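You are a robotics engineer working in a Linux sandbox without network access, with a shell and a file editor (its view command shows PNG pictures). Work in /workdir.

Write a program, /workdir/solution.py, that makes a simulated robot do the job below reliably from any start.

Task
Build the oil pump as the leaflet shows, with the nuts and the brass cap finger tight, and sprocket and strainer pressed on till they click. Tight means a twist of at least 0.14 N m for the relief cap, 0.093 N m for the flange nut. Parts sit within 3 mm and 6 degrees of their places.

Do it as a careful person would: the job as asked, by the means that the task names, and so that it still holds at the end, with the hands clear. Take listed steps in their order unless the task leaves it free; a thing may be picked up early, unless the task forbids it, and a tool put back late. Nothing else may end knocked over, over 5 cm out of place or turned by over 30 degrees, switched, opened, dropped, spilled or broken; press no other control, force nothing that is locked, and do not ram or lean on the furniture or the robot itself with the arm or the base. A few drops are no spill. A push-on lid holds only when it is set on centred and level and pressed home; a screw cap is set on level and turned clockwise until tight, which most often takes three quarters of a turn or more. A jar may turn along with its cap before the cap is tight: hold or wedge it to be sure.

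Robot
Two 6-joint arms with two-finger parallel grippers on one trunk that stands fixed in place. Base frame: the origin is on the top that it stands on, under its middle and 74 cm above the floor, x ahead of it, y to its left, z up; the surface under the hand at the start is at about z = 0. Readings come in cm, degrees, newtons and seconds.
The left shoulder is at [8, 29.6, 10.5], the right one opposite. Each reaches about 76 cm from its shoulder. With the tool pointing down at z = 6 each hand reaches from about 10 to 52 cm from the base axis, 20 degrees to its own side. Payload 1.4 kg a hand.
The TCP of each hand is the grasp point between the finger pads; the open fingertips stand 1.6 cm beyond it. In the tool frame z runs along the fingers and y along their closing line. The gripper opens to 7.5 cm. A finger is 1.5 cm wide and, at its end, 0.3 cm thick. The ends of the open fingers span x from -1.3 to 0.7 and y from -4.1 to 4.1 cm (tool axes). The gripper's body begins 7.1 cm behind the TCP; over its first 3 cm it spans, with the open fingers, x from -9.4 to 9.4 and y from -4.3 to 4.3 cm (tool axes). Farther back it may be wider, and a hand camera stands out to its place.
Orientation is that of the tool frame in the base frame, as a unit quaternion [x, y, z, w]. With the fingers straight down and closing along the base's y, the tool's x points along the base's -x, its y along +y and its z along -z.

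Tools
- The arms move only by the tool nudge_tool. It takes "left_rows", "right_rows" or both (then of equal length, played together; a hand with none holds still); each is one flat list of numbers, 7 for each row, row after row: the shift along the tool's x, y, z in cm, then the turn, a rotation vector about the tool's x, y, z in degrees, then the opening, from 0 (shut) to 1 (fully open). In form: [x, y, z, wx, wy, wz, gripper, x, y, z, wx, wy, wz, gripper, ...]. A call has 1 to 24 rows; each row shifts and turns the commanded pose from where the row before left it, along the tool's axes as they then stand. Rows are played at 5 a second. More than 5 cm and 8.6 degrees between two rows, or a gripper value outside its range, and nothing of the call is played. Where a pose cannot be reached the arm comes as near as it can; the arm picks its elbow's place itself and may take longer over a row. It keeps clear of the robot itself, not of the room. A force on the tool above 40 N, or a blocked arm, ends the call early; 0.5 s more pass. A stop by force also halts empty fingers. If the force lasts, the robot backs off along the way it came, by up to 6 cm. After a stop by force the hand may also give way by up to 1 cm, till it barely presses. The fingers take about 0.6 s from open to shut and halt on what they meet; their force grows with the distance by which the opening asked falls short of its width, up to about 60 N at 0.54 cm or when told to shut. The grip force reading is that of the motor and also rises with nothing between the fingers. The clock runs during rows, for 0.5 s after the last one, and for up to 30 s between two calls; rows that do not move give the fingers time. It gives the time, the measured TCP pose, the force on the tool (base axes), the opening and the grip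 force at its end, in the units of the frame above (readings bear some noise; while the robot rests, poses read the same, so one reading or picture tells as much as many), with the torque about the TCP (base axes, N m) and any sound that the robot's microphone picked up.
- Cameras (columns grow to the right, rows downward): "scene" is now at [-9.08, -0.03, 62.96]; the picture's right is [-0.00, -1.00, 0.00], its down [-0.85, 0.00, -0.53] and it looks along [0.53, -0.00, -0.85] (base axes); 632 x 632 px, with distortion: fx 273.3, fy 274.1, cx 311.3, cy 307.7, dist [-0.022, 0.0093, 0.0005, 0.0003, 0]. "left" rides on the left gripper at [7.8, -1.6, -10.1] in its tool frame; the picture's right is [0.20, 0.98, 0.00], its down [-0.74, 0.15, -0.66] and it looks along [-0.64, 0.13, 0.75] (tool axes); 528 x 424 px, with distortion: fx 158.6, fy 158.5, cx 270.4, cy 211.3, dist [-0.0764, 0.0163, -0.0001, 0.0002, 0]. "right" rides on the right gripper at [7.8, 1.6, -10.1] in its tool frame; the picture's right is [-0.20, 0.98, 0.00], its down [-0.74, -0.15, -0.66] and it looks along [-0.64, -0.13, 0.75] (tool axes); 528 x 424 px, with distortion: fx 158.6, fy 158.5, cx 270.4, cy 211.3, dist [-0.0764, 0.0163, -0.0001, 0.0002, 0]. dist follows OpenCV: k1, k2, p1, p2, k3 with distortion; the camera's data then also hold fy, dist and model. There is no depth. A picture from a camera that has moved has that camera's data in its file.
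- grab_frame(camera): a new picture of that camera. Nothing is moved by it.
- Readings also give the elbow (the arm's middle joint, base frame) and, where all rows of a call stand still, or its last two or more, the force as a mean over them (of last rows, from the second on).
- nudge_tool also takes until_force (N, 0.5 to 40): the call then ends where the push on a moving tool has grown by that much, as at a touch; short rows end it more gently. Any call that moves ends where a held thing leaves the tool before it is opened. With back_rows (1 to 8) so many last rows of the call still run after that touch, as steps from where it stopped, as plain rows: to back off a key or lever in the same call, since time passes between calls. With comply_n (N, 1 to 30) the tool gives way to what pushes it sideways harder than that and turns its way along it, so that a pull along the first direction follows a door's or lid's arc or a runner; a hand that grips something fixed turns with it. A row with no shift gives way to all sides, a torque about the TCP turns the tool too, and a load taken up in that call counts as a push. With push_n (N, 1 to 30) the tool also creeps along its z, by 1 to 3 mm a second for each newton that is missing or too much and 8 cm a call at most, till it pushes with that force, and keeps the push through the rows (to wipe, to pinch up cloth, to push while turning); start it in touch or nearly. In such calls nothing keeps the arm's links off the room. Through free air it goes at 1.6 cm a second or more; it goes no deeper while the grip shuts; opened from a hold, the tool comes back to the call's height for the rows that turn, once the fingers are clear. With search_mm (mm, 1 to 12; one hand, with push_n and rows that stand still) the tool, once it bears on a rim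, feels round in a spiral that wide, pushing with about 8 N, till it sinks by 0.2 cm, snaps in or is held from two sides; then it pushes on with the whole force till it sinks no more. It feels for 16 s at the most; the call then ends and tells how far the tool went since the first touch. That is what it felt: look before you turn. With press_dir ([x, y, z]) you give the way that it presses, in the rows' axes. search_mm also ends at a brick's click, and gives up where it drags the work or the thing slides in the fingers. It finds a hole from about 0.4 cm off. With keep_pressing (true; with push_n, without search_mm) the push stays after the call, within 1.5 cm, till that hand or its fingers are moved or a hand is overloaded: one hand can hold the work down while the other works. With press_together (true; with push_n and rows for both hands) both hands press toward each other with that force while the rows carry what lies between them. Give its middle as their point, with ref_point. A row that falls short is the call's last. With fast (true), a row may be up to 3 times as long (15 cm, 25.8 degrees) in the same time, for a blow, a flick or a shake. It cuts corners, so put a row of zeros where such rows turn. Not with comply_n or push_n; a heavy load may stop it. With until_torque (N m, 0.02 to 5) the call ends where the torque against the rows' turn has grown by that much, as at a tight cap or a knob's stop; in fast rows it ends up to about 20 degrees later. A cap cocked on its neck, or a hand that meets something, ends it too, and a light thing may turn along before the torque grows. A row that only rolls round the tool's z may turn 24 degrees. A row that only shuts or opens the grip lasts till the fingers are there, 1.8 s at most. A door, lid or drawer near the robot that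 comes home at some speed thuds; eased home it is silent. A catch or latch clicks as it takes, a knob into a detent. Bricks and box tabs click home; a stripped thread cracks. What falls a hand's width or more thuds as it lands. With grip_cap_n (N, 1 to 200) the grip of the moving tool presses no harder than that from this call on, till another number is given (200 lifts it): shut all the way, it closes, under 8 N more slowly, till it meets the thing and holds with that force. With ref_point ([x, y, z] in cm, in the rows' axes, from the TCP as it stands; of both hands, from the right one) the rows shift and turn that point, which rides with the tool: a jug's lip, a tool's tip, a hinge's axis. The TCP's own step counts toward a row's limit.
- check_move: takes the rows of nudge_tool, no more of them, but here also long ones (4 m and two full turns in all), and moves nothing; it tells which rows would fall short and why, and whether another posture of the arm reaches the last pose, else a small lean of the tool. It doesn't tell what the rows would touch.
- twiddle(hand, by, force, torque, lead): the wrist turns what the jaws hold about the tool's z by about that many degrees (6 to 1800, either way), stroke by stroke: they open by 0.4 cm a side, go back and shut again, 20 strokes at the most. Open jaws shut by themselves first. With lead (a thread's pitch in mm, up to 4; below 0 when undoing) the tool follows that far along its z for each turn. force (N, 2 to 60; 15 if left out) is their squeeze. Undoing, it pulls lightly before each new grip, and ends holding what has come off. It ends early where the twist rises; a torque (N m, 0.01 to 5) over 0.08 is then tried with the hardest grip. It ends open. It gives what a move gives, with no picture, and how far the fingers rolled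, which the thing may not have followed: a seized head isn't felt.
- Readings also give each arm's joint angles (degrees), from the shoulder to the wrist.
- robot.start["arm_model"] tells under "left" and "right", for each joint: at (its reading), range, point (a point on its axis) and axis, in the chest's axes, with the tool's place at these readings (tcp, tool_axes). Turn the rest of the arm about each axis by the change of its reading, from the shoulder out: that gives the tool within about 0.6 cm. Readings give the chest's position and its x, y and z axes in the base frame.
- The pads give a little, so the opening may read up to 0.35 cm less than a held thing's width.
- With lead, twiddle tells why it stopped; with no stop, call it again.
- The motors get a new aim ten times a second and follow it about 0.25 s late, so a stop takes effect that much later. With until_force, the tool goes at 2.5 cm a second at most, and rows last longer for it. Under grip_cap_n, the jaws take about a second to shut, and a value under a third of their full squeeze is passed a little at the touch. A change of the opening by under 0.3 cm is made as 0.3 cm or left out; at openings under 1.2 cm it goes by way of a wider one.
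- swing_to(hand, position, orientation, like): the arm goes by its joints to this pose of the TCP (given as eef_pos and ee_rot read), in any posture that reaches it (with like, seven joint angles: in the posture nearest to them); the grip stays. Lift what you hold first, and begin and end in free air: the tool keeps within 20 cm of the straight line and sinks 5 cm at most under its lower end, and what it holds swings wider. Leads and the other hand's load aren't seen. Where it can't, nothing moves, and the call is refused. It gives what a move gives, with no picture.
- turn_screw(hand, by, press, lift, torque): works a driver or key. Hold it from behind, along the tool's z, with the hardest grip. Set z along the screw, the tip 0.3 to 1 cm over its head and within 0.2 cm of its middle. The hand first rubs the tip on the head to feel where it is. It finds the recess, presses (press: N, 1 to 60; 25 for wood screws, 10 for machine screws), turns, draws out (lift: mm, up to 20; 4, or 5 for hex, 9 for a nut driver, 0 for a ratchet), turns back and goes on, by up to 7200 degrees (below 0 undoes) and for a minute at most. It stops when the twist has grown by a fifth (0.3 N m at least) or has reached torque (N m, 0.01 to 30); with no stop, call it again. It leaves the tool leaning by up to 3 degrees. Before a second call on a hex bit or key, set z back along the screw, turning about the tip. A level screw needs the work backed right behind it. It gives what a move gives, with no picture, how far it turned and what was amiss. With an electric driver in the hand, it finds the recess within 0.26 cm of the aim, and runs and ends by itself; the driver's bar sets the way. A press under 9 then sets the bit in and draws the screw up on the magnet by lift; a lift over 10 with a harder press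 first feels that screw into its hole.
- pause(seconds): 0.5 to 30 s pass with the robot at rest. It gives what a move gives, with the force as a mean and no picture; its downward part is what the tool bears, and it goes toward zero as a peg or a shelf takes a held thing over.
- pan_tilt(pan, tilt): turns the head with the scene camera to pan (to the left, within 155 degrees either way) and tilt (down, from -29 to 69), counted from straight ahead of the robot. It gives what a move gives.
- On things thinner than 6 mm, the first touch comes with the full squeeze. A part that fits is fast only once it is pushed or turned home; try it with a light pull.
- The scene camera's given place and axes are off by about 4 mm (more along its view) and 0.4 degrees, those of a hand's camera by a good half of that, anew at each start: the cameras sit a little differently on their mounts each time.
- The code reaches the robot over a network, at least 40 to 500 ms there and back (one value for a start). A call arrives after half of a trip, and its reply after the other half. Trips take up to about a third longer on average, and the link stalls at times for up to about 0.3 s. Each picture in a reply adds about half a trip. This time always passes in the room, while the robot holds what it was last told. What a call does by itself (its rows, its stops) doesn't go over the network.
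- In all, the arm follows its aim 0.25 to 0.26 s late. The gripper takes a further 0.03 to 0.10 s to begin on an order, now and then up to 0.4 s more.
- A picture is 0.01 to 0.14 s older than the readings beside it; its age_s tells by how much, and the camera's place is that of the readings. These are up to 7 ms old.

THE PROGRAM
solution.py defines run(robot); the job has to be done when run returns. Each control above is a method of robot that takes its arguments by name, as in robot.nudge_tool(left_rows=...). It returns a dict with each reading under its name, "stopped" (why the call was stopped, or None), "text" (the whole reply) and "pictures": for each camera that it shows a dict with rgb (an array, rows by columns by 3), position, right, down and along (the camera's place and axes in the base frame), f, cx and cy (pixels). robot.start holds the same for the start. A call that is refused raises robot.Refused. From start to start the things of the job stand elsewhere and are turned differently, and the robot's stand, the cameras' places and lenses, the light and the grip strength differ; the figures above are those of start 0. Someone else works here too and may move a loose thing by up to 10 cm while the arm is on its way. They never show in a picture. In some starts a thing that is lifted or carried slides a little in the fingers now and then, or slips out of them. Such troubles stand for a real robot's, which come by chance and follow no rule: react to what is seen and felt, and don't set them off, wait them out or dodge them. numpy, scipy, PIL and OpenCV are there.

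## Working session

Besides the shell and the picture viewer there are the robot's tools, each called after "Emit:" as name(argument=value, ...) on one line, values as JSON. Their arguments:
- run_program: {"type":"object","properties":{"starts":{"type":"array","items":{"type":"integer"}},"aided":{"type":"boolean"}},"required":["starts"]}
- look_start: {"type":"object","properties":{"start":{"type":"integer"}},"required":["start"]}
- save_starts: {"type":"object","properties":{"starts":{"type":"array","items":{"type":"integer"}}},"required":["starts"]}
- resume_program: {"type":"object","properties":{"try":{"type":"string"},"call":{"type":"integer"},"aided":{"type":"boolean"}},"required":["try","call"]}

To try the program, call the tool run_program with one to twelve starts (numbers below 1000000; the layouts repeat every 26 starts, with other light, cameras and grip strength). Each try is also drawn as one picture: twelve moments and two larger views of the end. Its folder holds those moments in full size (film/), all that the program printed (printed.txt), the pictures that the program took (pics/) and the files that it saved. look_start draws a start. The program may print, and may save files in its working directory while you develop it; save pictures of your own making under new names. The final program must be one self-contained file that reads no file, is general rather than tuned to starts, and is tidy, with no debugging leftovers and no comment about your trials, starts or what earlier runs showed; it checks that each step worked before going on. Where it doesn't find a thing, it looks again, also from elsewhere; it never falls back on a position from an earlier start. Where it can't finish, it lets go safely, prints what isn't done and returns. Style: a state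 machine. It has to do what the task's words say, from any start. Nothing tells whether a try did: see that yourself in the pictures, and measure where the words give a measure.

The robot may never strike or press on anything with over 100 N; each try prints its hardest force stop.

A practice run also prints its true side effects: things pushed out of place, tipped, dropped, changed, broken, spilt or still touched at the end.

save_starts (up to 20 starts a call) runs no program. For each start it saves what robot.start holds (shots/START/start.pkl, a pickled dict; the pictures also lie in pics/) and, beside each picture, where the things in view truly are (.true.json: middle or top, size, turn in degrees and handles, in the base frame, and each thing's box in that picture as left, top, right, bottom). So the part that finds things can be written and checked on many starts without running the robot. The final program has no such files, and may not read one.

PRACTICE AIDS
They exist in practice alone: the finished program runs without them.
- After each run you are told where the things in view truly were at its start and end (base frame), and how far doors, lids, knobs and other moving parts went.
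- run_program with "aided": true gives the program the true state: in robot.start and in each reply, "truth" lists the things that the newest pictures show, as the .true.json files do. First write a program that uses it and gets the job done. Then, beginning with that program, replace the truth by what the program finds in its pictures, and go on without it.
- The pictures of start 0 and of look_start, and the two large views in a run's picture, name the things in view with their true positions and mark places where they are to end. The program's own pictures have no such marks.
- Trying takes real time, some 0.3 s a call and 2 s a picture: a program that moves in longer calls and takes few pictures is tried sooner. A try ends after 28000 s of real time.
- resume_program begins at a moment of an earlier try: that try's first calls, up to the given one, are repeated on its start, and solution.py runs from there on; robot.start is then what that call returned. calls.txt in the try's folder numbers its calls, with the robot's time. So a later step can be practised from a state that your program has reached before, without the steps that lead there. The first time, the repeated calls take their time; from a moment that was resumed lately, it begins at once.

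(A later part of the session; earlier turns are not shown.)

```bash
cd /workdir && cat src/p5_find.py && sed -n '/GUARDED/,$p' src/p30_models.py | head -70 && cat dev/trace.py && cat lib.py
```

```text
# ---------------------------------------------------------------------------
# Finding things in pictures
# ---------------------------------------------------------------------------

CHANCE_SUPPORT, CERTAIN_SUPPORT, CERTAIN_LEAD = 0.3, 0.47, 18
PART_LEVEL, INSPECTED_RADIUS = 1.2, 3.5
COLOURED = (LEAFLET, NUT, CAP, SPRING)
DBG = []


def patches(mask, least):
    """The outlines, in pixels, of the connected patches of a mask."""
    outlines, _ = cv2.findContours(mask.astype(np.uint8), cv2.RETR_LIST, cv2.CHAIN_APPROX_NONE)
    return [outline[:, 0] for outline in outlines if -cv2.contourArea(outline, oriented=True) > least]


def best_fit(solid, poses, view, doubt, pivot=None, others=(), tries=3000):
    """The best fit of a solid near any of some poses."""
    fits = [fit(solid, start, [view], doubt, pivot, others, expected=pose)
            for pose in poses for start in search(solid, pose, view, doubt, pivot, others, tries, 1 + tries // 1000)]
    return max(fits, key=lambda found: found.support, default=None)


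def find_body(view):
    """The pump body's pose, starting from its blue plate, which may show in two pieces."""
    pieces = [view.on_level(outline, PLATE_TOP)[:, :2].astype(np.float32)
              for outline in patches(view.colours[..., 1] < -0.5, 30)]
    plates = []
    for pair in itertools.combinations_with_replacement([p for p in pieces if np.abs(p).max() < 90], 2):
        middle, sides, angle = cv2.minAreaRect(np.vstack(pair))
        plate = shift(*middle, 0) @ turn_z(angle + 90 * (sides[0] < sides[1]))
        plates.append((length(np.subtract((max(sides), min(sides)), PLATE_SIZE)), plate))
    poses = [plate @ turn_z(angle) @ shift(-PLATE_MIDDLE[0], -PLATE_MIDDLE[1], 0)
             for misfit, plate in sorted(plates, key=lambda entry: entry[0])[:2] if misfit < 4 for angle in (0, 180)]
    found = best_fit(BODY, poses, view, (0.8, 0.8, 0.01, 0.01, 0.01, 4))
    return found.pose if found and found.support > 0.5 else None


def find_leaflet(view, body):
    """The pose of the leaflet: a light sheet somewhere behind the pump, with darker things all round it."""
    greyer, _, lighter = np.moveaxis(view.colours, -1, 0)
    votes = cv2.blur(np.where((greyer > 0.05) & (lighter > -0.1), 1, -1).astype(np.float32) * view.usable, (5, 5))
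    foot, head = (ring[:2] for ring in LEAFLET_SHEET.rings())
    across, up = (share[:, None] for share in combinations(*[np.r_[-0.06, np.linspace(0.04, 0.96, 14), 1.06]] * 2))
    points = foot[0] + across * (foot[1] - foot[0]) + up * (head[0] - foot[0])
    weights = np.where(np.maximum(np.abs(across - 0.5), np.abs(up - 0.5)) < 0.5, 1, -2)
    x, y, heading = combinations(np.arange(-20, 21, 1.5), np.arange(6, 30, 1.5), np.arange(-20, 21, 4))
    poses = body @ shift(x, y, 0) @ turn_z(heading)
    best = np.argmax(view.sample(view.project(apply(poses, points)), votes) @ weights)
    found = best_fit(LEAFLET, [poses[best]], view, (1.0, 1.0, 0.6, 0.4, 0.4, 3), others=[(BODY, body)])
    foot = view.on_level([view.project(found.pose[:3, 3])], 0)[0]
    return shift(foot) @ turn_z(bearing(found.pose[:3, 0])) if found.support > 0.65 else None


def resting_pivot(solid, pose):
    """A level frame in the middle of a part; if the part lies, x runs along it."""
    return shift(apply(pose, solid.middle)) @ turn_z(bearing(pose[:3, 2]))


def resting_doubt(kind, pose, place, heading):
    if 20 < tilt_of(pose) < 160:
        return covariance((place, place, 0.12, 3, 4, heading))
    return covariance((place, place, 0.06, 0.3, 0.3, heading if kind.period else 0.1))


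def landings(view, pixel, kind, pose, shapes):
    """The shifts that take a resting pose along the line of sight through a pixel onto the bench or onto a shape."""
    middle = apply(pose, kind.solid.middle)
    heights = np.arange(0, PLATE_TOP + 0.2 if kind.colour == GREY else STUD_TOP + 0.2, 0.1)
    feet = view.on_level([pixel], heights[:, None] + middle[2]) - middle[2] * UP
    sunk = np.any([solid.contains(apply(inverse(place), feet + 0.05 * UP)) for solid, place in shapes], 0)
    borne = np.any([solid.contains(apply(inverse(place), feet - 0.06 * UP)) for solid, place in shapes], 0)
    return shift(feet[(heights == 0) | (borne & ~sunk)] - middle * (1, 1, 0))


def nudged(view, solid, pose, pixels):
    """A pose, moved on its level so that the solid moves by some pixels in the view."""
    middle = apply(pose, solid.middle)
    return shift(view.on_level([view.project(middle) + pixels], middle[2])[0] - middle) @ pose


def match_silhouette(view, solid, pose, votes, centre):
    """The greatest sum of votes, which lie round a centre, under a solid's silhouette, and the pose that gives it."""
    polygons = view.polygons(solid, pose) or [np.zeros((1, 1, 2), np.int32)]
    left, top, wide, high = cv2.boundingRect(np.vstack(polygons))
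    if max(wide, high) > len(votes):
        return 0.0, pose
    template = np.zeros((high, wide), np.float32)
    for polygon in polygons:
        cv2.fillConvexPoly(template, polygon - (left, top), 1)
    skip = np.maximum((len(votes) - np.array([wide, high])) // 2 - len(votes) // 6, 0)
    sums = cv2.matchTemplate(votes[skip[1]:len(votes) - skip[1], skip[0]:len(votes) - skip[0]], template, cv2.TM_CCORR)
    _, best, _, place = cv2.minMaxLoc(sums)
    return best, nudged(view, solid, pose, centre - len(votes) // 2 + skip + place - (left, top))


def centred(view, solid, pose, centre):
    pixels = view.project(apply(pose, solid.corners))
    return nudged(view, solid, pose, centre - (pixels.min(0) + pixels.max(0)) / 2)


def guesses(view, blob, unseen, kinds, shapes):
    """Kinds and poses whose silhouette is like a blob of pixels, each with how like it is, up to 1."""
    left, top, wide, high = cv2.boundingRect(blob.astype(np.uint8))
    centre, size = np.array([left + wide // 2, top + high // 2]), max(wide, high) * 3 // 2 + 6
    found = []
    for kind in kinds:
        own = blob & (view.foreground == kind.colour)
        if np.sum(~grown(~own, 1)) < 0.1 * blob.sum():
            continue
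        votes = np.where(own, 1, np.where(unseen | (view.foreground >= 0), -0.1, -1)).astype(np.float32)
        votes = cv2.getRectSubPix(votes, (2 * size + 1,) * 2, centre.astype(float))
        for poses in (landing @ group for group in kind.resting_poses
                      for landing in landings(view, centre, kind, group[0], shapes)):
            matches = [match_silhouette(view, kind.solid, centred(view, kind.solid, pose, centre), votes, centre)
                       for pose in poses]
            least = 0.75 * max(total for total, _ in matches)
            sums, poses = zip(*(match_silhouette(view, kind.solid, pose, votes, centre) if total > least else (total, pose)
                                for total, pose in matches))
            picked = []
            for k in np.argsort(sums)[::-1]:
                if sums[k] > 0.88 * max(sums) and all(abs(wrap(k - other, len(sums))) > 1 for other in picked):
                    picked.append(k)
            found += [(sums[k] / own.sum(), kind, poses[k]) for k in picked[:8]]
    best = max((guess[0] for guess in found), default=0)
    return [guess for guess in found if guess[0] > 0.7 * best > 0]


def share_hidden(view, unseen, solid, pose):
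    silhouette = view.covered_by([(solid, pose)])
    return np.sum(silhouette & unseen) / (silhouette.sum() + 1)


def identify(views, blob, unseen, kinds, shapes):
    """The part that best explains a blob in the first view and the edges there in all of them, or None."""
    options = [(-np.inf, None)]
    for likeness, kind, pose in guesses(views[0], blob, unseen, kinds, shapes):
        solid, pivot = kind.solid, resting_pivot(kind.solid, pose)
        first = best_fit(solid, [pose], views[0], resting_doubt(kind, pose, 0.15 + solid.radius / 20, 8), pivot, shapes, 1000)
        fits = [first] + [best_fit(solid, [first.pose], view, resting_doubt(kind, pose, 0.2, 2), pivot, shapes, 300)
                          for view in views[1:] if first.support > CHANCE_SUPPORT]
        count = sum(found.count for found in fits)
        support = sum(found.support * found.count for found in fits) / (count + 1)
        merit = likeness ** 2 * (support - CHANCE_SUPPORT) * count * solid.spacing
        DBG.append((kind.name, round(float(tilt_of(pose))), round(float(likeness), 2), [round(f.support, 2) for f in fits], count, round(float(merit), 1)))
        if count > 20 and support > 0.45 - 0.2 * likeness + min(share_hidden(views[0], unseen, solid, first.pose) / 2, 0.2):
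            options.append((merit * (1.0 if round(tilt_of(pose)) == kind.tilts[0] else 0.9),
                            Thing(solid, first.pose, kind, support, support > CERTAIN_SUPPORT)))
    return max(options, key=lambda option: option[0])[1]


def tell_gears_apart(views, gear, kinds, shapes):
    """Which gear it is and which way round it lies: only the lengths of the shaft's ends tell."""
    flipped = gear.pose @ shift(0, 0, GEAR_WHEEL.low + GEAR_WHEEL.high) @ turn_x(180)
    twins = [(kind, pose) for kind in (LONG, SHORT) for pose in (gear.pose, flipped)
             if kind in kinds and min(abs(tilt_of(pose) - tilt) for tilt in kind.tilts) < 22]
    if len(twins) < 2:
        return gear
    pivot, scores = resting_pivot(*gear.shape), np.zeros(len(twins))
    for view in views:
        seen = best_fit(gear.solid, [gear.pose], view, resting_doubt(gear.kind, gear.pose, 0.2, 2), pivot, shapes, 1000)
        fits = [fit(kind.solid, seen.pose @ inverse(gear.pose) @ pose, [view], (0.1, 0.1, 0.1, 2, 2, 2), pivot, shapes,
                    (2, 1.5, 1.5)) for kind, pose in twins]
        votes = np.where(view.foreground >= 0, 1, -1) * ~blind_spots(view, shapes, 0.3)
        pixel_area = length(view.eye - gear.middle) ** 2 / np.prod(view.focal)
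        scores += [(found.support - CERTAIN_SUPPORT) * found.count
                   + 5 * pixel_area * votes[view.covered_by([(kind.solid, found.pose)])].sum()
                   for (kind, _), found in zip(twins, fits)]
    kind, pose = twins[scores.argmax()]
    return Thing(kind.solid, pose, kind, gear.support, gear.certain and np.diff(np.sort(scores))[-1] > CERTAIN_LEAD)


def hidden_by(view, shapes, margin):
    """The pixels that show some shapes or come within a margin of them."""
    nudges = shift(*circle(margin, corners=4).T, 0)
    return grown(view.covered_by([(solid, nudge @ pose) for solid, pose in shapes for nudge in nudges]), 2)


def blind_spots(view, fixtures, margin):
    """The pixels in which no loose part would stand out; before grey things brass and red ones do."""
    body = next(pose for solid, pose in fixtures if solid is BODY)
    warmer = cv2.GaussianBlur(view.colours[..., 1], (0, 0), 1)
    grey = [(BODY_BUT_BLUE if solid is BODY else solid, pose) for solid, pose in fixtures if solid not in COLOURED]
    return ((view.usable == 0) | np.any(np.abs(apply(inverse(body), view.places(0))[..., :2]) > BENCH_TOP, -1)
            | hidden_by(view, [(solid, pose) for solid, pose in fixtures if solid in COLOURED], margin)
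            | hidden_by(view, grey, margin) & ~grown(warmer > 0.65, 1)
            | hidden_by(view, [(BODY, body)], margin) & grown(warmer < -0.27, 1))


def blobs(view, unseen):
    """Yields the blobs that stand out from the bench and have the size of parts, each with its place."""
    mask = grown(~grown(unseen | (view.foreground < 0), 1), 1)
    _, labels, stats, centres = cv2.connectedComponentsWithStats(mask.astype(np.uint8))
    for label in 1 + np.argsort(-stats[1:, cv2.CC_STAT_AREA]):
        place = view.on_level([centres[label]], PART_LEVEL)[0]
        distance, depth = length(place - view.eye), (place - view.eye) @ view.pose[:3, 2]
        if 1.2 < stats[label, cv2.CC_STAT_AREA] * depth ** 3 / distance / np.prod(view.focal) < 250:
            yield labels == label, place


def blob_at(view, unseen, place):
    """The largest blob that reaches to near a place, or None."""
    near = np.linalg.norm(view.places(PART_LEVEL)[..., :2] - place[:2], axis=-1) < INSPECTED_RADIUS
    return next((blob for blob, _ in blobs(view, unseen) if np.any(blob & near)), None)


def find_parts(views, place, kinds, fixtures):
    """The parts that lie near a place, going by the blobs in the first of the views."""
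    parts, shapes = [], list(fixtures)
    unseen = blind_spots(views[0], shapes, 0.3)
    for _ in range(6):
        blob = blob_at(views[0], unseen, place)
        if blob is None:
            break
        DBG.append(None)
        part = identify(views, blob, unseen, kinds, shapes)
        if part:
            parts.append(tell_gears_apart(views, part, kinds, shapes) if part.kind in (LONG, SHORT) else part)
            shapes.append(parts[-1].shape)
            blob = grown(views[0].covered_by(shapes[-1:]), 4)
        unseen |= blob
    return parts
GUARDED = (((5.75, 30, 0), (0, 6.8, 2.8), 5.7), ((7.4, 30, 0), (0, 0, 10.8), 5.9), ((-0.6, 0, 0), (0, 0, 2.8), 6.7))


@lru_cache(maxsize=64)
def fingers(opening):
    layers = []
    for side in (-1, 1):
        rings = [rectangle(front - back, outer - inner, (front + back) / 2, side * (opening + inner + outer) / 2)
                 for _, back, front, inner, outer in FINGER]
        layers += [Layer(rings[k], FINGER[k][0], FINGER[k + 1][0], rings[k + 1],
                         shows=(HIDDEN, FAINT if k == 2 else HIDDEN, FAINT)) for k in range(3)]
    return Solid(layers)


def arm_root(side):
    return np.array([6.0, -30.0 * side, 10.5])


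def camera_mount(side):
    """Where a hand's camera is meant to sit in the tool frame."""
    right, along = unit((-0.203 * side, 0.979, 0)), unit((-0.643, -0.1333 * side, 0.7543))
    mount = shift(7.8, 1.6 * side, -10.1)
    mount[:3, :3] = Rotation.from_matrix(np.c_[right, np.cross(along, right), along]).as_matrix()
    return mount


def link_frames(side, joints):
    """The frames of the six links, each with its origin in its joint, and then the tool's."""
    q = np.moveaxis(np.asarray(joints, float), -1, 0)
    steps = (shift(arm_root(side)) @ turn_z(side * q[0]),
             shift(SHOULDER_OUT, 0, 0) @ turn_y(q[1]),
             shift(0, 0, UPPER_ARM) @ turn_y(q[2] - ELBOW_KINK),
             shift(0, 0, FOREARM) @ turn_y(q[3] + ELBOW_KINK),
             shift(0, 0, WRIST) @ turn_x(side * (q[4] - 90)),
             turn_z(side * q[5]),
             shift(WRIST_TO_TOOL))
    return list(itertools.accumulate(steps, np.matmul))


def joint_motions(side, joints, point):
    """How a point of the tool shifts (cm) and the tool turns for a radian of each joint: one row a joint."""
    frames = link_frames(side, joints)
    axes = np.stack([frame[..., :3, axis] * (1 if axis == 1 else side) for frame, axis in zip(frames, JOINT_AXES)], -2)
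    levers = np.stack([apply(frames[6], point) - frame[..., :3, 3] for frame in frames[:6]], -2)
    return np.concatenate([np.cross(axes, levers), axes], -1)


def joints_for(side, tool):
    """The joint angles for a tool pose, or for each of many; NaN where the arm is too short."""
    x, y, z = np.moveaxis(apply(tool, -WRIST_TO_TOOL) - arm_root(side), -1, 0)
    swing = np.arctan2(y, x)
    hand = turn_z(-np.degrees(swing)) @ tool
    pitch = np.arctan2(hand[..., 0, 2], hand[..., 2, 2]) % (2 * np.pi)
    out, up = np.hypot(x, y) - SHOULDER_OUT - WRIST * np.sin(pitch), z - WRIST * np.cos(pitch)
    cosine = (out ** 2 + up ** 2 - UPPER_ARM ** 2 - FOREARM ** 2) / (2 * UPPER_ARM * FOREARM)
    bend = np.arccos(np.where(np.abs(cosine) < 1, cosine, np.nan))
    shoulder = np.arctan2(out, up) - np.arctan2(FOREARM * np.sin(bend), UPPER_ARM + FOREARM * cosine)
    elbow = bend + np.radians(ELBOW_KINK)
    yaw = np.pi / 2 - side * np.arcsin(np.clip(hand[..., 1, 2], -1, 1))
    roll = np.arctan2(hand[..., 1, 0], hand[..., 1, 1])
    return np.degrees(np.stack([side * swing, shoulder, elbow, pitch - shoulder - elbow, yaw, side * roll], -1))


def balls_along(start, end, radius, number):
    return np.c_[np.linspace(start, end, number), np.full(number, radius)]


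@lru_cache(maxsize=64)
def finger_balls(opening):
    """Balls (x, y, z, radius) that cover the fingers, in the tool frame."""
import pickle as _pickle, time as _time, traceback as _tb
np.set_printoptions(suppress=True, linewidth=200)
_TR = open('trace.txt', 'w')
def _f(x):
    if isinstance(x, (np.ndarray, float, np.floating)): return np.round(np.asarray(x, float), 2).tolist()
    return x
def P(*a): print(f'[{len(REC.log)-1} {REC.t:.0f}]', *map(_f, a), flush=True, file=_TR)
class Recorder:
    def __init__(s, robot):
        s.r = robot; s.start = robot.start; s.Refused = robot.Refused; s.log = []; s.t = 0; s.truth = []; globals()['REC'] = s; s.keep('start', {}, robot.start)
    def keep(s, name, kw, o):
        pics = {c: {k: v for k, v in p.items() if k != 'rgb'} for c, p in (o.get('pictures') or {}).items()}
        s.log.append((name, kw, {k: v for k, v in o.items() if k != 'pictures'}, pics))
        s.t = o.get('t', s.t)
        if 'truth' in o: s.truth = o['truth']
        if o.get('heard'): P('HEARD', o['heard'])
        if o.get('stopped') and 'torque grew' not in o['stopped']: P('STOP', o['stopped'][:110])
        for k in o:
            if 'out of reach' in k: P('SHORT', k[:5], o[k], o[k.split()[0]+'_joint angles'])
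        return o
    def __getattr__(s, name):
        def call(**kw):
            try: o = getattr(s.r, name)(**kw)
            except s.Refused as e:
                s.log.append((name, kw, {'refused': str(e)}, {})); P('REFUSED', name, str(e)[:150]); raise
            return s.keep(name, kw, o)
        return call
def _wrap(cls, name, after=None, before=None):
    old = getattr(cls, name)
    def new(*a, **k):
        pre = before(*a, **k) if before else None
        r = old(*a, **k)
        if after: after(r, pre, *a, **k)
        return r
    setattr(cls, name, new)
def _tru(kind, near):
    ts = [t for t in REC.truth if t['name'] == kind.name]
    if not ts: return ''
    t = min(ts, key=lambda t: length(np.subtract(t['centre'], near))); return ('T', t['centre'], t['yaw'], t['tilt'])
def _state(name):
    old = getattr(Job, name)
    def new(j):
        P('==', name.upper(), j.step.kind.name if j.to_do else '')
        try: r = old(j)
        except Exception as e:
            P('!! SETBACK', type(e).__name__, str(e)[:150], [f'{x.name}:{x.lineno}' for x in _tb.extract_tb(e.__traceback__) if x.name != 'new'][1:]); raise
        if name == 'inspect':
            g = j.grasp; P('  grasp', g.arm.name, 'lean', float(180-tilt_of(g.tool)), 'w', g.width, g.opening, 'merit', g.merit, 'q', g.arm.joints_at(j.thing.pose @ g.tool).round(), g.arm.joints_at(g.target @ g.tool).round(), 'to', g.target[:3, 3])
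        if name == 'get_ready': P('  body', j.bench.body.pose[:2, 3], bearing(j.bench.body.pose[:3, 0]), [a.errors[:11].round(1).tolist() for a in j.bench.arms])
        return r
    setattr(Job, name, new)
for _s in State:
    if _s is not State.DONE: _state(_s.name.lower())
_FITS = []
_fit0 = fit
def fit(*a, **k):
    r = _fit0(*a, **k); _FITS.append(round(r.support, 2)); return r
def _F(arm): return np.r_[arm.readings[arm.name+'_contact_force'], arm.readings[arm.name+'_ft_torque'][2]]
_mark = lambda *a, **k: len(_FITS)
_wrap(Lookout, 'inspect', lambda r, _, s, p, arms, k: P('  inspect', p[:2].round(), r[0] and r[0].name, [(t.kind.name, _f(t.middle), round(float(tilt_of(t.pose))), round(t.support, 2)) for t in r[1]]))
_wrap(Arm, 'take_bearings', lambda r, pre, a, *x: (not r or length(difference(pre[0], a.pose)[:3]) > .15) and P('   bearings', r, _FITS[pre[1]:], difference(pre[0], a.pose)), lambda a, *x: (a.pose, _mark()))
_wrap(Fitter, 'take', lambda r, pre, s, t, g: P('  took', _FITS[pre:], g.arm.width, 'slip', (t.pose @ g.tool)[:3, 3]), _mark)
_wrap(Fitter, 'look_at_load', lambda r, pre, s, a, v: P('   inhand', _FITS[pre[1]:], a.width, straying(shift(pad_point(.25)), a.load.pose @ inverse(pre[0]) @ shift(pad_point(.25)))), lambda s, a, v: (a.load.pose, _mark()))
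_wrap(Fitter, 'lower', lambda r, pre, s, a, p, *x: P('   lowered', pre, '->', difference(p, a.load_pose), _F(a)), lambda s, a, p, *x: difference(p, a.load_pose)[:3])
_wrap(Fitter, 'seen_height', lambda r, _, s, a: P('   height', r, a.load_pose[2, 3], _tru(a.load.kind, a.pose[:3, 3])))
_wrap(Arm, 'bear_down', lambda r, _, a, p, F: P('    bear', F, a.load_pose[2, 3] if a.load else a.pose[2, 3], _F(a)))
_wrap(Fitter, 'see_seated', lambda r, pre, s, a, t, *x: P('   seated', _FITS[pre:][-4:], r and (r.count, _f(r.pose[2, 3]), _f(straying(t.pose, r.pose))), _tru(t.kind, t.middle)), _mark)
_wrap(Fitter, 'start_thread', lambda r, pre, s, a: P('   thread', r, [(l[2][a.name+'_eef_pos'][2], l[2][a.name+'_contact_force'][2]) for l in REC.log[pre:]]), lambda *a: len(REC.log))
_wrap(Fitter, 'slide', lambda r, pre, s, t, g: P('   slid', pre, t.middle, _tru(t.kind, t.middle)), lambda s, t, g: t.middle)
_mv0 = Arm.move
def _mv(a, *p, **k):
    if 'until_torque' not in k: return _mv0(a, *p, **k)
    w, f0, T, st = a.width, _F(a)[3], a.pose, 'STOP'
    try: _mv0(a, *p, **k); st = ''
    finally: P('   stroke', 'fast' if 'fast' in k else 'slow', st.lower(), round(difference(T, a.pose)[5]), 'w', w, a.width, 'tq', f0, _F(a), difference(a.goal, a.pose)[:3])
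Arm.move = _mv
LOOKS = []
def _sn(solid): return next(k for k, v in globals().items() if v is solid)
def _note(v, _, a):
    b = JOB.bench; fr = [f.name for f in _tb.extract_stack() if f.name not in ('new', '_note', 'look')][-2:]
    LOOKS.append(dict(call=len(REC.log)-1, pic=sum(bool(l[3]) for l in REC.log)-1, arm=a.name, width=a.width, mount=a.mount, pose=v.pose, by=fr, todo=len(JOB.to_do), joints=a.joints,
        fixed=[(_sn(t.solid), t.pose) for t in b.fixed+b.feet], loose=[(_sn(t.solid), t.pose) for t in b.loose], load=a.load and (_sn(a.load.solid), a.load.pose)))
_wrap(Arm, 'look', _note)
_wrap(Arm, 'take_bearings', lambda r, _, a, v, *x: LOOKS[-1].update(pose=v.pose, bearings=r))
def run(robot):
    robot = Recorder(robot); t0 = _time.time()
    try:
        globals()['JOB'] = Job(robot); JOB.run()
    except Exception: P(_tb.format_exc()); raise
    finally:
        _pickle.dump(robot.log, open('log.pkl', 'wb')); _pickle.dump(LOOKS, open('looks.pkl', 'wb')); P('END', _time.time()-t0, _time.process_time())
import glob
from tools import *
for f in sorted(glob.glob('/workdir/src/p[0-9]*.py')):
    exec(compile(open(f).read(),f,'exec'))
def draw(view,items,scale=3,margin=12,others=(),box=None,g=.7):
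    px=[]
    for i,(s,T) in enumerate(items):
        o=Outline(view,s,T,[it for j,it in enumerate(items) if j!=i]+list(others)); px.append(o.place(T)[1])
    allp=np.vstack(px)
    H,W=view.rgb.shape[:2]
    if box is None:
        if len(allp)==0: allp=np.array([[0,0],[W,H]])
        lo=np.maximum(allp.min(0)-margin,0).astype(int);hi=np.minimum(allp.max(0)+margin,[W,H]).astype(int)
    else: lo,hi=np.maximum(np.array(box[:2]),0).astype(int),np.minimum(np.array(box[2:]),[W,H]).astype(int)
    if scale>20: scale=scale/max(hi-lo)
    im=cv2.resize(gam(view.rgb[lo[1]:hi[1],lo[0]:hi[0]],g),None,fx=scale,fy=scale,interpolation=cv2.INTER_CUBIC)
    cols=[(255,0,0),(0,255,255),(255,255,0),(255,0,255),(0,255,0)]
    for i,p in enumerate(px):
        for u in (p-lo+.5)*scale-.5: cv2.circle(im,(int(round(u[0]*8)),int(round(u[1]*8))),6,cols[i%5],-1,cv2.LINE_AA,3)
    return im if H==632 else im[::-1,::-1].copy()
from scipy.spatial import cKDTree
def bundle(build,P,free,obs,rounds=(3,2,2,1.5,1.5),verbose=True):
    """obs: list of dict(view,pose,doubt,pivot,expected,others,key)"""
    P=dict(P)
    for reach in rounds:
        M={}
        for key in {k for o in obs for k in o.get('keys',[None])}:
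            bb=(lambda p: build(p,key)) if key is not None else build
            S=bb(P);D=[]
            for k in free:
                S2=bb({**P,k:P[k]+.02})
                d,i=cKDTree(np.c_[S2.points,S2.along*2,S2.faces[0]*.2]).query(np.c_[S.points,S.along*2,S.faces[0]*.2])
                e=S2.points[i]-S.points;e-=S2.along[i]*np.sum(e*S2.along[i],1)[:,None];e/=.02
                e[np.linalg.norm(e,axis=1)>2]=0;D.append(e)
            M[key]=S,np.stack(D,-1)
        H=np.eye(len(free))*100;g=np.zeros(len(free));sup=[]
        for o in obs:
            vs=o.get('views') or [o['view']];SD=[M[k] for k in o.get('keys',[None]*len(vs))]
            f=fit([x[0] for x in SD],o['pose'],vs,o['doubt'],o.get('pivot'),o.get('others',()),reaches=(reach+1,reach),expected=o['expected']);o['pose']=f.pose;o['support']=f.support;sup.append(f.support)
            ols=[(Outline(v,S,f.pose,o.get('others',())),D) for v,(S,D) in zip(vs,SD)];ols=[x for x in ols if len(x[0].index)>4]
            if not ols: continue
            pts,gain,way,w,DD=(np.concatenate(c) for c in zip(*[ol.measure(f.pose,reach)+(D[ol.index],) for ol,D in ols]))
            w=w/(1+(way/(.4*reach))**2)**2
            pv=o.get('pivot'); pv=shift(o['expected'][:3,3]) if pv is None else pv
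            gl=gain@pv[:3,:3];A=np.c_[gl,np.radians(np.cross(apply(inverse(pv),pts),gl))];B=np.einsum('ni,nik->nk',gain@f.pose[:3,:3],DD)
            K=np.diag(1/np.square(o['doubt']));st=inverse(pv)@f.pose@inverse(o['expected'])@pv;st=np.r_[st[:3,3],turn_of(st)]
            Haa=A.T@(A*w[:,None])+K;Hab=A.T@(B*w[:,None])
            H+=B.T@(B*w[:,None])-Hab.T@np.linalg.solve(Haa,Hab);g+=B.T@(w*way)-Hab.T@np.linalg.solve(Haa,A.T@(w*way)-K@st)
        st=np.linalg.solve(H,g)
        for k,s in zip(free,st): P[k]=round(float(P[k]+np.clip(s,-.2,.2)),3)
        if verbose: print(reach,np.mean(sup).round(3),np.abs(st).max().round(3),end=' | ')
    print()
    return P
def toolpose(o,h):
    T=shift(o[h+'_eef_pos']);T[:3,:3]=Rot.from_quat(o[h+'_ee_rot']).as_matrix();return T
def mount0(h):
    sg=1 if h=='right' else -1
    T=shift(7.8,1.6*sg,-10.1);r=unit([-.203*sg,.979,0]);a=unit([-.643,-.1333*sg,.7543]);T[:3,:3]=Rot.from_matrix(np.c_[r,np.cross(a,r),a]).as_matrix();return T
def calib_mount(h,V):
    vs=[];ss=[]
    for k,c,o in V:
        v=View(c);v.pose=mount0(h);v.usable[268:]=0;vs.append(v);ss.append(fingers(round(o[h+'_grip_width'],1)))
    f=fit(ss,np.eye(4),vs,[.17,.17,.17,.12,.12,.12],shift(v.eye),reaches=(6,5,3,2,1.5,1.5))
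    return inverse(f.pose)@mount0(h)
def mask_own(v,M,w):
    keep=v.pose;v.pose=M;v.usable[258:]=0
    for sg in (-1,1):
        for k in range(3):
            P=[(x,sg*(w/2+y),z) for z,b,f,i,o in FINGER[k:k+2] for x in (b,f) for y in (i,o)]
            if k==0: P+=[(.7,sg*(w/2+y),-6.5) for y in (.3,2.5)]
            cv2.fillConvexPoly(v.usable,cv2.convexHull(np.round(v.project(np.array(P))).astype(np.int32)),0)
    v.usable=cv2.erode(v.usable,np.ones((3,3),np.uint8));v.pose=keep
def handview(k,c,o,M):
    v=View(c);v.pose=toolpose(o,k)@M[k];mask_own(v,M[k],o[k+'_grip_width']);return v
def survey_run(s): return ('008' if s<12 else '009' if s<24 else '010')+f'_start{s}'
def all_truth(run):
    out=[]
    for n,kw,o,P in pickle.load(open(f'runs/{run}/log.pkl','rb')):
        for t in o.get('truth',[]):
            if not any(u['name']==t['name'] and length(np.subtract(u['centre'],t['centre']))<1 for u in out): out.append(t)
    return out
def closeups(run):
    out={}
    for n,rgb,pose,us,f,c,l,T in pickle.load(open(f'runs/{run}/close.pkl','rb')):
        v=View(dict(rgb=rgb,f=f[0],fy=f[1],cx=c[0]+.5,cy=c[1]+.5,dist=l,position=pose[:3,3],right=pose[:3,0],down=pose[:3,1],along=pose[:3,2]));v.usable=us
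        out.setdefault(n,(T,[]))[1].append(v)
    return out
def lookat(v,p,rad,n=250,g=.7):
    a=unit(p-v.eye);r=unit(np.cross(a,UP));d=np.cross(a,r);u=np.linspace(-rad,rad,n)
    return gam(np.clip(v.sample(v.project(p+u[None,:,None]*r+u[:,None,None]*d),v.rgb,cv2.INTER_CUBIC),0,255),g)
def mkview(t):
    rgb,pose,us,f,c,l=t
    v=View(dict(rgb=rgb,f=f[0],fy=f[1],cx=c[0]+.5,cy=c[1]+.5,dist=l,position=pose[:3,3],right=pose[:3,0],down=pose[:3,1],along=pose[:3,2]));v.usable=us.copy();return v
def insp(d):
    B,l,o=pickle.load(open(d+'/insp.pkl','rb'));return B,l,[(mkview(v),a,p,t) for v,a,p,t in o]
@lru_cache(None)
def runlog(run): return pickle.load(open(f'/workdir/runs/{run}/log.pkl','rb'))
@lru_cache(None)
def looks(run): return pickle.load(open(f'/workdir/runs/{run}/looks.pkl','rb'))
@lru_cache(None)
def picnums(run): return sorted({int(f.split('/')[-1].split('_')[0]) for f in glob.glob(f'/workdir/runs/{run}/pics/*.png')})
def look_at(run,call): return next(l for l in looks(run) if l['call']>=call)
def shp(items): return [(globals()[n],p) for n,p in items]
def view_of(run,l):
    p=dict(runlog(run)[l['call']][3][l['arm']],rgb=cv2.imread(f"/workdir/runs/{run}/pics/{picnums(run)[l['pic']]:03d}_{l['arm']}.png")[:,:,::-1].copy())
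    class R:
        def grab_frame(s,camera): return {'pictures':{camera:p}}
    a=Arm(R(),{**runlog(run)[0][2],l['arm']+'_grip_width':l['width']},l['arm']);a.mount=l['mount'];v=a.look();v.pose=l['pose'];return v
def truth_at(run,call):
    return next(o['truth'] for n,k,o,p in runlog(run)[call::-1] if 'truth' in o)
def around(v,point,r=5,size=300,items=(),others=()):
    c=v.project(np.array(point,float));w=max(12,r*v.focal[0]/length(point-v.eye))*1.2
    return draw(v,list(items) or [(NUT,shift(500,0,0))],size,box=(*(c-w),*(c+w)),others=others)
@lru_cache(None)
def aims(run,h):
    L=runlog(run);side=SIDE[h];J=lambda o:Arm(None,o,h).joints;T=link_frames(side,J(L[0][2]))[6];out={}
    for i,(n,k,o,p) in enumerate(L):
        if n=='nudge_tool' and h+'_rows' in k and 'text' in o:
            for r in np.reshape(k[h+'_rows'],(-1,7)): T=T@shift(r[:3])@turn(r[3:6])
            if o['stopped'] or 'out of reach' in o['text']: T=link_frames(side,J(o))[6]
            out[i]=joints_for(side,T),J(o),len(k[h+'_rows'])//7
    return out
```

```bash
cd /workdir && ./bad 026 2>&1 | cut -c1-220 | head -150
```

```text
-- 026_start78
-- 026_start81
497 SHORT right row 11 (row 11: the arm would meet the robots body; short by .9 cm and 1 degrees) [119.4,-25.3,0,136.9,66.3,89.8,-56.8]
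497 !! SETBACK FellShort a move of the right arm fell short [take:1915,travel:1477,follow:1235,_play:1262]
506 SHORT right row 11 (row 11: the arm would meet the robots body; short by .8 cm and 1 degrees) [120.6,-25.6,0,137.2,66.3,89.9,-57.2]
506 !! SETBACK FellShort a move of the right arm fell short [take:1915,travel:1477,follow:1235,_play:1262]
515 SHORT right row 22 (row 22: the arm would meet the robots body; short by 2.1 cm and 3 degrees) [79.5,-22.1,0,134.2,69,83.4,52.1]
515 !! SETBACK FellShort a move of the right arm fell short [take:1915,travel:1477,follow:1235,_play:1262]
524 SHORT right row 22 (row 22: the arm would meet the robots body; short by 2.1 cm and 3 degrees) [78.7,-22.1,0,134.1,69,83.4,51.3]
524 !! SETBACK FellShort a move of the right arm fell short [take:1915,travel:1477,follow:1235,_play:1262]
536 SHORT right row 22 (row 22: the arm would meet the robots body; short by 2.1 cm and 3 degrees) [78.6,-22.3,0,134,69.5,83.7,51]
536 !! SETBACK FellShort a move of the right arm fell short [take:1915,travel:1477,follow:1235,_play:1262]
-- 026_start83
266 !!  the cover is no longer where it was seen [take:1917,find_again:1891]
463 !!  the nut does not go in [set_in:2069]
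-- 026_start84
852 !!  stopped in row 1 (left hand): the held thing left the tool; the commanded pose is now the measured one [set_in:2050,travel:1477,follow:1235,_play:1257]
919 !!  stopped in row 5 (left hand): the held thing left the tool; the commanded pose is now the measured one [set_down:2036,travel:1477,follow:1235,_play:1257]
-- 026_start86
143 !!  stopped in row 7 (left hand): the held thing left the tool; the commanded pose is now the measured one [set_in:2050,travel:1477,follow:1235,_play:1257]
-- 026_start87
135 !!  the short  is no longer where it was seen [take:1917,find_again:1891]
140 !!  there is no short  to be gripped where it was seen []
-- 026_start88
-- 026_start89
1042 !!  the cap is not on its thread [screw:2131]
1072 !!  the cap is not on its thread [screw:2131]
1108 !!  the cap is not on its thread [screw:2131]
1239 SHORT left row 3 (row 3: the arm would meet the robots body; short by .6 cm and 1 degrees) [-23.6,-33.5,0,143.1,24.8,96.2,.5]
1239 !! SETBACK FellShort a move of the left arm fell short [push:1998,bear_down:1303,follow:1235,_play:1262]
1243 == REGRIP strainer
-- 026_start90
-- 026_start91
309 !!  there is no nut to be gripped where it was seen []
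316 !!  there is no nut to be gripped where it was seen []
323 !!  there is no nut to be gripped where it was seen []
330 !!  there is no nut to be gripped where it was seen []
599 !!  there is no nut to be gripped where it was seen []
607 !!  there is no nut to be gripped where it was seen []
614 !!  there is no nut to be gripped where it was seen []
621 !!  there is no nut to be gripped where it was seen []
639 !!  there is no nut to be gripped where it was seen []
657 !!  there is no nut to be gripped where it was seen []
-- 026_start93
790 !!  the spring does not go in [set_in:2069]
944 !!  stopped in row 4 (left hand): the held thing left the tool; the commanded pose is now the measured one [set_in:2050,travel:1477,follow:1235,_play:1257]
-- 026_start94
727 !!  stopped in row 4 (left hand): the force on the tool passed its limit at 40 N (the readings are from after the stop); the commanded pose is now the mea [look_over:
```

```bash
cd /workdir && W=260 ./tr 026_start81 480 700 | head -90; sed -n '/^def finger_balls/,$p' src/p30_models.py
```

```text
480 stroke fast stop -155 w 1.22 1.22 tq .07 [-4.3,-2.4,.4,-.04] [0,0,0]
483 seated [.76,.65,.65] (87,5.58,[0,0,-.05,.01,.01,2.27]) (T,[37.5,-2.4,6.2],96,0)
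488 stroke slow stop -3 w 1.19 1.19 tq -.03 [1.9,2.6,1.7,-.1] [0,0,0]
490 == CHECK nut
491 seated [.6,.57,.6,.57] (111,5.6,[-0,0,0,-0,.02,-6.13]) (T,[37.5,-2.4,6.2],93,0)
496 inspect [2,-16] right [(nut,[2.4,-15.99,.54],0,.72)]
496 grasp right lean 0 w 1.29 2.39 merit -1.12 q [119,-22,146,56,90,-57] [46,32,74,74,89,16] to [30.46,-2.03,5.6]
496 == TAKE nut
497 SHORT right row 11 (row 11: the arm would meet the robots body; short by .9 cm and 1 degrees) [119.4,-25.3,0,136.9,66.3,89.8,-56.8]
497 !! SETBACK FellShort a move of the right arm fell short [take:1915,travel:1477,follow:1235,_play:1262]
505 inspect [2,-16] right [(nut,[2.41,-16.04,.53],0,.74)]
505 grasp right lean 0 w 1.29 2.39 merit -1.19 q [120,-23,146,56,90,-58] [46,32,74,74,89,16] to [30.46,-2.03,5.6]
505 == TAKE nut
506 SHORT right row 11 (row 11: the arm would meet the robots body; short by .8 cm and 1 degrees) [120.6,-25.6,0,137.2,66.3,89.9,-57.2]
506 !! SETBACK FellShort a move of the right arm fell short [take:1915,travel:1477,follow:1235,_play:1262]
514 inspect [2,-16] right [(nut,[2.34,-16.03,.53],0,.73)]
514 grasp right lean 7.5 w 1.29 1.89 merit -.4 q [81,-17,145,57,83,53] [66,30,91,66,91,-10] to [20,-1,0]
514 == TAKE nut
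515 SHORT right row 22 (row 22: the arm would meet the robots body; short by 2.1 cm and 3 degrees) [79.5,-22.1,0,134.2,69,83.4,52.1]
515 !! SETBACK FellShort a move of the right arm fell short [take:1915,travel:1477,follow:1235,_play:1262]
523 inspect [2,-16] right [(nut,[2.43,-15.99,.53],0,.73)]
523 grasp right lean 7.5 w 1.29 1.89 merit 2.31 q [80,-17,145,57,83,53] [65,31,90,66,90,-6] to [20,-1,0]
523 == TAKE nut
524 SHORT right row 22 (row 22: the arm would meet the robots body; short by 2.1 cm and 3 degrees) [78.7,-22.1,0,134.1,69,83.4,51.3]
524 !! SETBACK FellShort a move of the right arm fell short [take:1915,travel:1477,follow:1235,_play:1262]
535 inspect [2,-16] right [(nut,[2.48,-16.02,.53],0,.73)]
535 grasp right lean 7.5 w 1.29 1.89 merit -1.15 q [80,-17,145,57,83,53] [64,31,90,66,90,-5] to [20,-1,0]
535 == TAKE nut
536 SHORT right row 22 (row 22: the arm would meet the robots body; short by 2.1 cm and 3 degrees) [78.6,-22.3,0,134,69.5,83.7,51]
536 !! SETBACK FellShort a move of the right arm fell short [take:1915,travel:1477,follow:1235,_play:1262]
547 inspect [2,-16] right [(nut,[2.45,-16.03,.53],0,.77)]
547 grasp right lean 7.5 w 1.29 1.89 merit -5.55 q [80,-18,145,57,83,54] [57,29,80,74,96,-63] to [30.46,-2.03,5.6]
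547 == TAKE nut
548 SHORT right row 22 (row 22: the arm would meet the robots body; short by 2.2 cm and 3 degrees) [78.3,-22.9,0,134.4,69.3,83.3,52.2]
548 !! SETBACK FellShort a move of the right arm fell short [take:1915,travel:1477,follow:1235,_play:1262]
559 inspect [2,-16] right [(nut,[2.45,-16.02,.53],0,.69)]
559 grasp right lean 7.5 w 1.49 2.59 merit -3.94 q [85,-13,142,57,84,40] [57,29,80,74,96,-63] to [30.46,-2.03,5.6]
559 == TAKE nut
560 SHORT right row 20 (row 20: the arm would meet the robots body; short by 1.8 cm and 3 degrees) [84,-18.1,0,131.8,69,84.7,38.7]
560 !! SETBACK FellShort a move of the right arm fell short [take:1915,travel:1477,follow:1235,_play:1262]
571 inspect [2,-16] right [(nut,[2.42,-15.99,.53],0,.72)]
571 grasp right lean 0 w 1.49 2.59 merit -4.69 q [119,-23,146,56,90,-59] [46,32,74,74,89,16] to [30.46,-2.03,5.6]
571 == TAKE nut
572 SHORT right row 11 (row 11: the arm would meet the robots body; short by 1 cm and 1 degrees) [120.3,-26,0,137.1,66.6,90.1,-57.6]
572 !! SETBACK FellShort a move of the right arm fell short [take:1915,travel:1477,follow:1235,_play:1262]
584 inspect [2,-16] right [(nut,[2.44,-16.03,.53],0,.71)]
584 grasp right lean 7.5 w 1.49 3.29 merit -13.48 q [123,-14,142,57,95,-44] [57,29,80,74,96,-63] to [30.46,-2.03,5.6]
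584 == TAKE nut
591 took [.74,.74,.75,.73,.71] 1.39 slip [-.02,0,.04]
591 == SET_IN nut
591 !! SETBACK NoWay the right arm has no free way [set_in:2050,travel:1477,route:1458]
593 == SET_DOWN nut
593 !! SETBACK NoWay the right arm has no free way [set_down:2036,travel:1477,route:1458]
595 == SET_DOWN nut
595 !! SETBACK NoWay the right arm has no free way [set_down:2036,travel:1477,route:1458]
597 == SET_DOWN nut
597 !! SETBACK NoWay the right arm has no free way [set_down:2036,travel:1477,route:1458]
598 == SET_DOWN nut
598 !! SETBACK NoWay the right arm has no free way [set_down:2036,travel:1477,route:1458]
599 == SET_DOWN nut
599 !! SETBACK NoWay the right arm has no free way [set_down:2036,travel:1477,route:1458]
600 == SET_DOWN nut
600 !! SETBACK NoWay the right arm has no free way [set_down:2036,travel:1477,route:1458]
601 == SET_DOWN nut
601 !! SETBACK NoWay the right arm has no free way [set_down:2036,travel:1477,route:1458]
602 == SET_DOWN nut
602 !! SETBACK NoWay the right arm has no free way [set_down:2036,travel:1477,route:1458]
603 == SET_DOWN nut
603 !! SETBACK NoWay the right arm has no free way [set_down:2036,travel:1477,route:1458]
603 END 1043.13 134.7
def finger_balls(opening):
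    """Balls (x, y, z, radius) that cover the fingers, in the tool frame."""
    balls = []
    for z, number in ((1.38, 3), (0.85, 4), (0.1, 4), (-0.7, 5), (-1.6, 5), (-2.7, 4), (-3.9, 4)):
        back, front, inner, outer = (np.interp(z, *np.array(FINGER).T[[0, k]]) for k in (1, 2, 3, 4))
        radius = max((outer - inner) / 2, 0.17)
        for y in np.array([-1, 1]) * (opening / 2 + inner + radius):
            balls.append(balls_along((back + radius, y, z), (front - radius, y, z), radius, number))
    return np.vstack(balls)


@lru_cache(maxsize=64)
def hand_balls(side, opening):
    """Balls that cover the gripper's body and the camera, in the tool frame."""
    slides = [balls_along((-9.0, y, -5.7), (-0.4, y, -5.7), 1.3, 6) for y in (-opening / 2 - 1.2, opening / 2 + 1.2)]
    housing = [balls_along((-8.4, y, -7.8), (-0.9, y, -7.8), 2.0, 4) for y in (-2.8, 0, 2.8)]
    camera = camera_mount(side)[:3, 3]
    return np.vstack([*slides, *housing, balls_along((-4.4, 0, -11), (-4.4, 0, -18), 3.8, 3), [(-8, 0, -10.5, 2.5)],
                      balls_along((0, 0, -14), camera, 1.2, 5), [(*(camera + (0.4, 0, -0.5)), 2.0)]])


def arm_balls(side, joints, opening, carried):
    """The centres and radii of balls that cover an arm, with some room to spare, its fingers and their load."""
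    frames = link_frames(side, joints)
    links = ((frames[1], balls_along((0, 0, 8), (0, 0, UPPER_ARM), 5.0, UPPER_ARM_BALLS)),
             (frames[2] @ turn_y(ELBOW_KINK), balls_along((-6, 0, 0), (-6, 0, 24.5), 4.2, 6)),
             (frames[3], balls_along((0, 0, WRIST), (-7, 0, WRIST), 4.0, 3)),
             (frames[6], hand_balls(side, round(opening, 1)) + (0, 0, 0, 0.3)),
             (frames[6], finger_balls(round(opening, 1))),
             (frames[6], carried))
    return (np.concatenate([apply(frame, balls[:, :3]) for frame, balls in links], -2),
            np.concatenate([balls[:, 3] for _, balls in links]))


def guard_gap(side, joints, opening):
    """How far a hand is from where the robot would stop it, which goes by the motors' angles."""
    centres, radii = arm_balls(side, joints, opening, np.zeros((0, 4)))
    centres[..., 1] = np.abs(centres[..., 1])
    gaps = np.min([np.linalg.norm(np.maximum(np.abs(centres - middle) - half, 0), axis=-1) - distance
                   for middle, half, distance in GUARDED], 0)
    return (gaps - 0.6 * radii)[..., LINK_BALLS:].min(-1)


def ease(joints):
    """How many degrees the joints are from the nearest end of their range, or from a stretched elbow."""
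    spare = np.minimum(joints - JOINT_LEAST - (0, 0, 28, 0, 0, 0), JOINT_MOST - joints).min(-1)
    return np.nan_to_num(spare, nan=-99.0)
```

```bash
cd /workdir && cat dev/fake.py; cat dev/guard.py | head -60; cat dev/only.py
```

```text
"""Offline run of the state machine with an ideal robot and perfect sight: tests planning and routes."""
import sys,os; os.environ['OMP_NUM_THREADS']=os.environ['OPENBLAS_NUM_THREADS']='1'; sys.path.insert(0,'/workdir')
import lib,time,traceback
from lib import *
KN={k.name:k for k in KINDS}
def layout(s):
    f=f'tmp/layout{s}.pkl'
    if not os.path.exists(f):
        V=views(survey_run(s));v=View(V[10][1]);o=V[10][2]
        for h in SIDE:
            a=Arm(None,o,h); v.leave_out(*a.balls_at(a.joints,7.5))
        B=find_body(v);L=find_leaflet(v,B);tr=[]
        for t in all_truth(survey_run(s)):
            if t['name'] in KN and sum(u['name']==t['name'] for u in tr)<(3 if 'nut' in t['name'] else 1): tr.append(t)
        pickle.dump((B,L,tr),open(f,'wb'))
    return pickle.load(open(f,'rb'))
def true_thing(t,rng):
    k=KN[t['name']]; tilt=t['tilt'] if t['tilt']>5 else 0
    T=turn_z(t['yaw'] if not tilt else rng.uniform(0,360))@turn_y(tilt)@turn_z(k.period/2*(tilt>0))@shift(-k.solid.middle)
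    return Thing(k.solid,shift(*t['centre'][:2],-apply(T,k.solid.corners)[:,2].min())@T,k)
class Robot:
    class Refused(Exception): pass
    def __init__(s,n): s.start=pickle.load(open(f'shots/{n}/start.pkl','rb'))
ROWS=[0];SLIDE=Fitter.slide
def play(a,path,options): a.aim=path[-1]; a.q=path[-1]; ROWS[0]+=len(path)+2
Arm._play=play;Arm.renew_aim=lambda a:None;Fitter.find_again=lambda *a:None
j0=Arm.joints.fget
Arm.joints=property(lambda a: a.q if hasattr(a,'q') else j0(a))
Arm.width=property(lambda a: a.opening if a.opening else getattr(a,'w',0))
def one(arg):
    s,seed,mod=arg; rng=np.random.default_rng(seed*100+s); B,L,tr=layout(s); out=[]; lib.print=lambda *a: out.append(' '.join(map(str,a)))
    job=Job(Robot(s)); b=job.bench; t0=time.time(); ROWS[0]=0
    for a in b.arms: a.errors[:11]+=rng.normal(size=11)*ERROR_SPREAD[:11]*(seed>0)
    def ready(j):
        for a in b.arms: a.aim=a.q=PARKED
        b.body=Thing(BODY,B); b.fixed+=[b.body,Thing(LEAFLET,L,leeway=.7),*(Thing(r,B@p,leeway=.2) for r,p in RACKS)]; b.bounds.append(Thing(BACK_WALL,B))
        for t in tr:
            for i in range(200):
                u=dict(t)
                if mod: u['centre']=np.array(t['centre'])+rng.normal(size=3)*5
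                if mod==2 and t['name'].split()[-1] in ('gear','piston','spring','cap') and rng.random()<.4: u['tilt']=rng.choice([x for x in KN[t['name']].tilts if 0<x<180])
                th=true_thing(u,rng)
                if b.room_at(th.balls()[:,:3]).min()>(1 if mod else 0) and b.in_workplace(th.middle) and (not mod or (min(length(th.middle-arm_root(x)) for x in (1,-1))<62 and apply(inverse(L),th.middle)[1]<5)): break
            b.loose.append(th)
        for a in b.arms:
            eyes=[]
            while len(eyes)<3 and job.lookout.face(b.body.middle,[a],eyes): eyes.append((a.pose@a.mount)[:3,3])
            d=[round(length(e-b.body.middle)) for e in eyes]
            if len(d)<3 or max(d)>25: out.append(f'{a.name} body views {d}')
        for th in list(b.loose): insp_(job.lookout,th.middle,b.arms)
        job.to_do=[st for i,st in enumerate(STEPS) if sum(x.kind is st.kind for x in STEPS[:i+1])<=sum(t.kind is st.kind for t in b.loose) and not (st.kind is SHORT and not any(t.kind is LONG for t in b.loose))]
        return State.SEARCH
    def insp_(l,place,arms,kinds=()):
        arm=l.face(place,arms)
        if not arm: out.append(f'no view {place.round()}'); return None,[]
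        l.face(place,[arm],[(arm.pose@arm.mount)[:3,3]])
        return arm,[t for t in b.loose if length(t.middle-place)<2]
    def take(f,t,g):
        a=g.arm;a.opening=g.opening;b.travel(a,backed_off(t.pose@g.tool));a.move(t.pose@g.tool);a.w=g.width;a.opening=0
        if g.merit<-3 or 180-tilt_of(g.tool)>t.kind.lean or g.target[2,3]<.1 or length(g.target[:2,3]-B[:2,3])>8: out.append(f"{t.kind.name.split()[-2 if 'gear' in t.kind.name else -1]} {t.middle[:2].round()} tilt {tilt_of(t.pose):.0f} {a.name[0]} m{g.merit:.1f} L{180-tilt_of(g.tool):.0f} {f'RELAY{tilt_of(g.target):.0f}' if length(g.target[:2,3]-B[:2,3])>8 else ''}")
        t.pose=inverse(g.tool);b.loose.remove(t);a.load=t;a.move(shift(0,0,2)@a.goal)
    def set_in(f,a,st,seat):
        b.travel(a,shift(0,0,st.clear+.8-st.home)@seat@inverse(a.load.pose));a.move(shift(0,0,st.rest-st.home)@seat@inverse(a.load.pose));a.move(shift(0,0,st.rest-st.home)@seat@st.stations[1]@inverse(a.load.pose));a.heard_click=True
    def screw(f,st,t,seat):
        g,lo,hi=choose_turning(b,t,seat);a=g.arm;a.opening=g.opening;lean=180-tilt_of(g.tool)
        if hi-lo<130 or lean>16: out.append(f'screw span {hi-lo} lean {lean:.0f}')
        b.travel(a,shift(0,0,3)@seat@turn_z(hi-5)@g.tool);a.move(*(seat@turn_z(np.linspace(hi-5,lo+5,12))@g.tool));t.pose=seat;f.let_go(a,t,g.opening-.6);return g
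    Job.get_ready=ready;Lookout.inspect=insp_;Lookout.search=lambda *a:None;Fitter.take=take;Fitter.set_in=set_in;Fitter.screw=screw
    Fitter.see_seated=lambda f,a,t,*x: Fit(x[0] if x else t.pose,1,100,None);Fitter.look_at_load=lambda *a:None;Arm.look=lambda a:None;Fitter.lower=lambda f,a,p,*x:a.move(p@inverse(a.load.pose))
    Arm.bear_down=lambda a,*x: None;Arm.settle=lambda *a,**k:None
    def slide(f,t,g): out.append(f'SLIDE {t.kind.name} {t.middle[:2].round()} by {(g.target-t.pose)[:2,3].round()} q{g.arm.joints_at(t.pose@g.tool).round()}');SLIDE(f,t,g)
    Fitter.slide=slide
    rec=Job.recover
    def recover(j):
        ts=[t for t in b.loose if j.to_do and t.kind is j.step.kind]
        if ts: out[-1]+=f' {ts[0].middle[:2].round()} tilt {tilt_of(ts[0].pose):.0f} room {b.room_at(ts[0].balls()[:,:3],ts[0]).min():.1f}'
        for a in b.arms: a.load=None;a.aim=a.q=PARKED
        if j.to_do and j.to_do.pop(0).kind is LONG: b.fixed.append(Thing(LONG_GEAR,B@shift(-1.6,0,1.2),LONG))
        b.setbacks=0
        return State.SEARCH if j.to_do else State.DONE
    Job.recover=recover
    try: job.run()
    except Exception: out.append(traceback.format_exc())
    Job.recover=rec
    return f'{s}/{seed} B{B[:2,3].round()} n{len(tr)} {time.time()-t0:.0f}s {ROWS[0]//5}s: '+' | '.join(o for o in out if o!='The pump is built.').replace('Setback in ','!').replace('to be gripped where it was seen','')
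if __name__=='__main__':
    from multiprocessing import Pool
    seed,mod=int(sys.argv[1]),int(sys.argv[2]); ss=[int(x) for x in sys.argv[3:]] or range(26)
    for r in Pool(2).imap(one,[(s,seed,mod) for s in ss]): print(r,flush=True)
import sys,re; sys.path.insert(0,'/workdir')
from lib import *
D=[d for s in (5,12) for d in pickle.load(open(f'runs/025_start{s}/self.pkl','rb'))]
Q=np.array([d[0] for d in D]);TX=[d[2] for d in D]
lab=np.array([0 if 'every row' in t else 2 if 'no clear' in t else 1 for t in TX]);other=np.array(['other arm' in t for t in TX])
short=np.array([float((re.findall(r'short by ([\d.]+)',t) or [0])[0]) for t in TX])
TCP=link_frames(1,Q)[6][:,:3,3]
_ready = Job.get_ready
def _ready2(j):
    r = _ready(j)
    j.to_do = [STEPS[2], STEPS[3], STEPS[4], STEPS[5]] if j.bench.body.pose[1, 3] < 20 else [STEPS[0], STEPS[2], STEPS[9]]
    return r
Job.get_ready = _ready2
```

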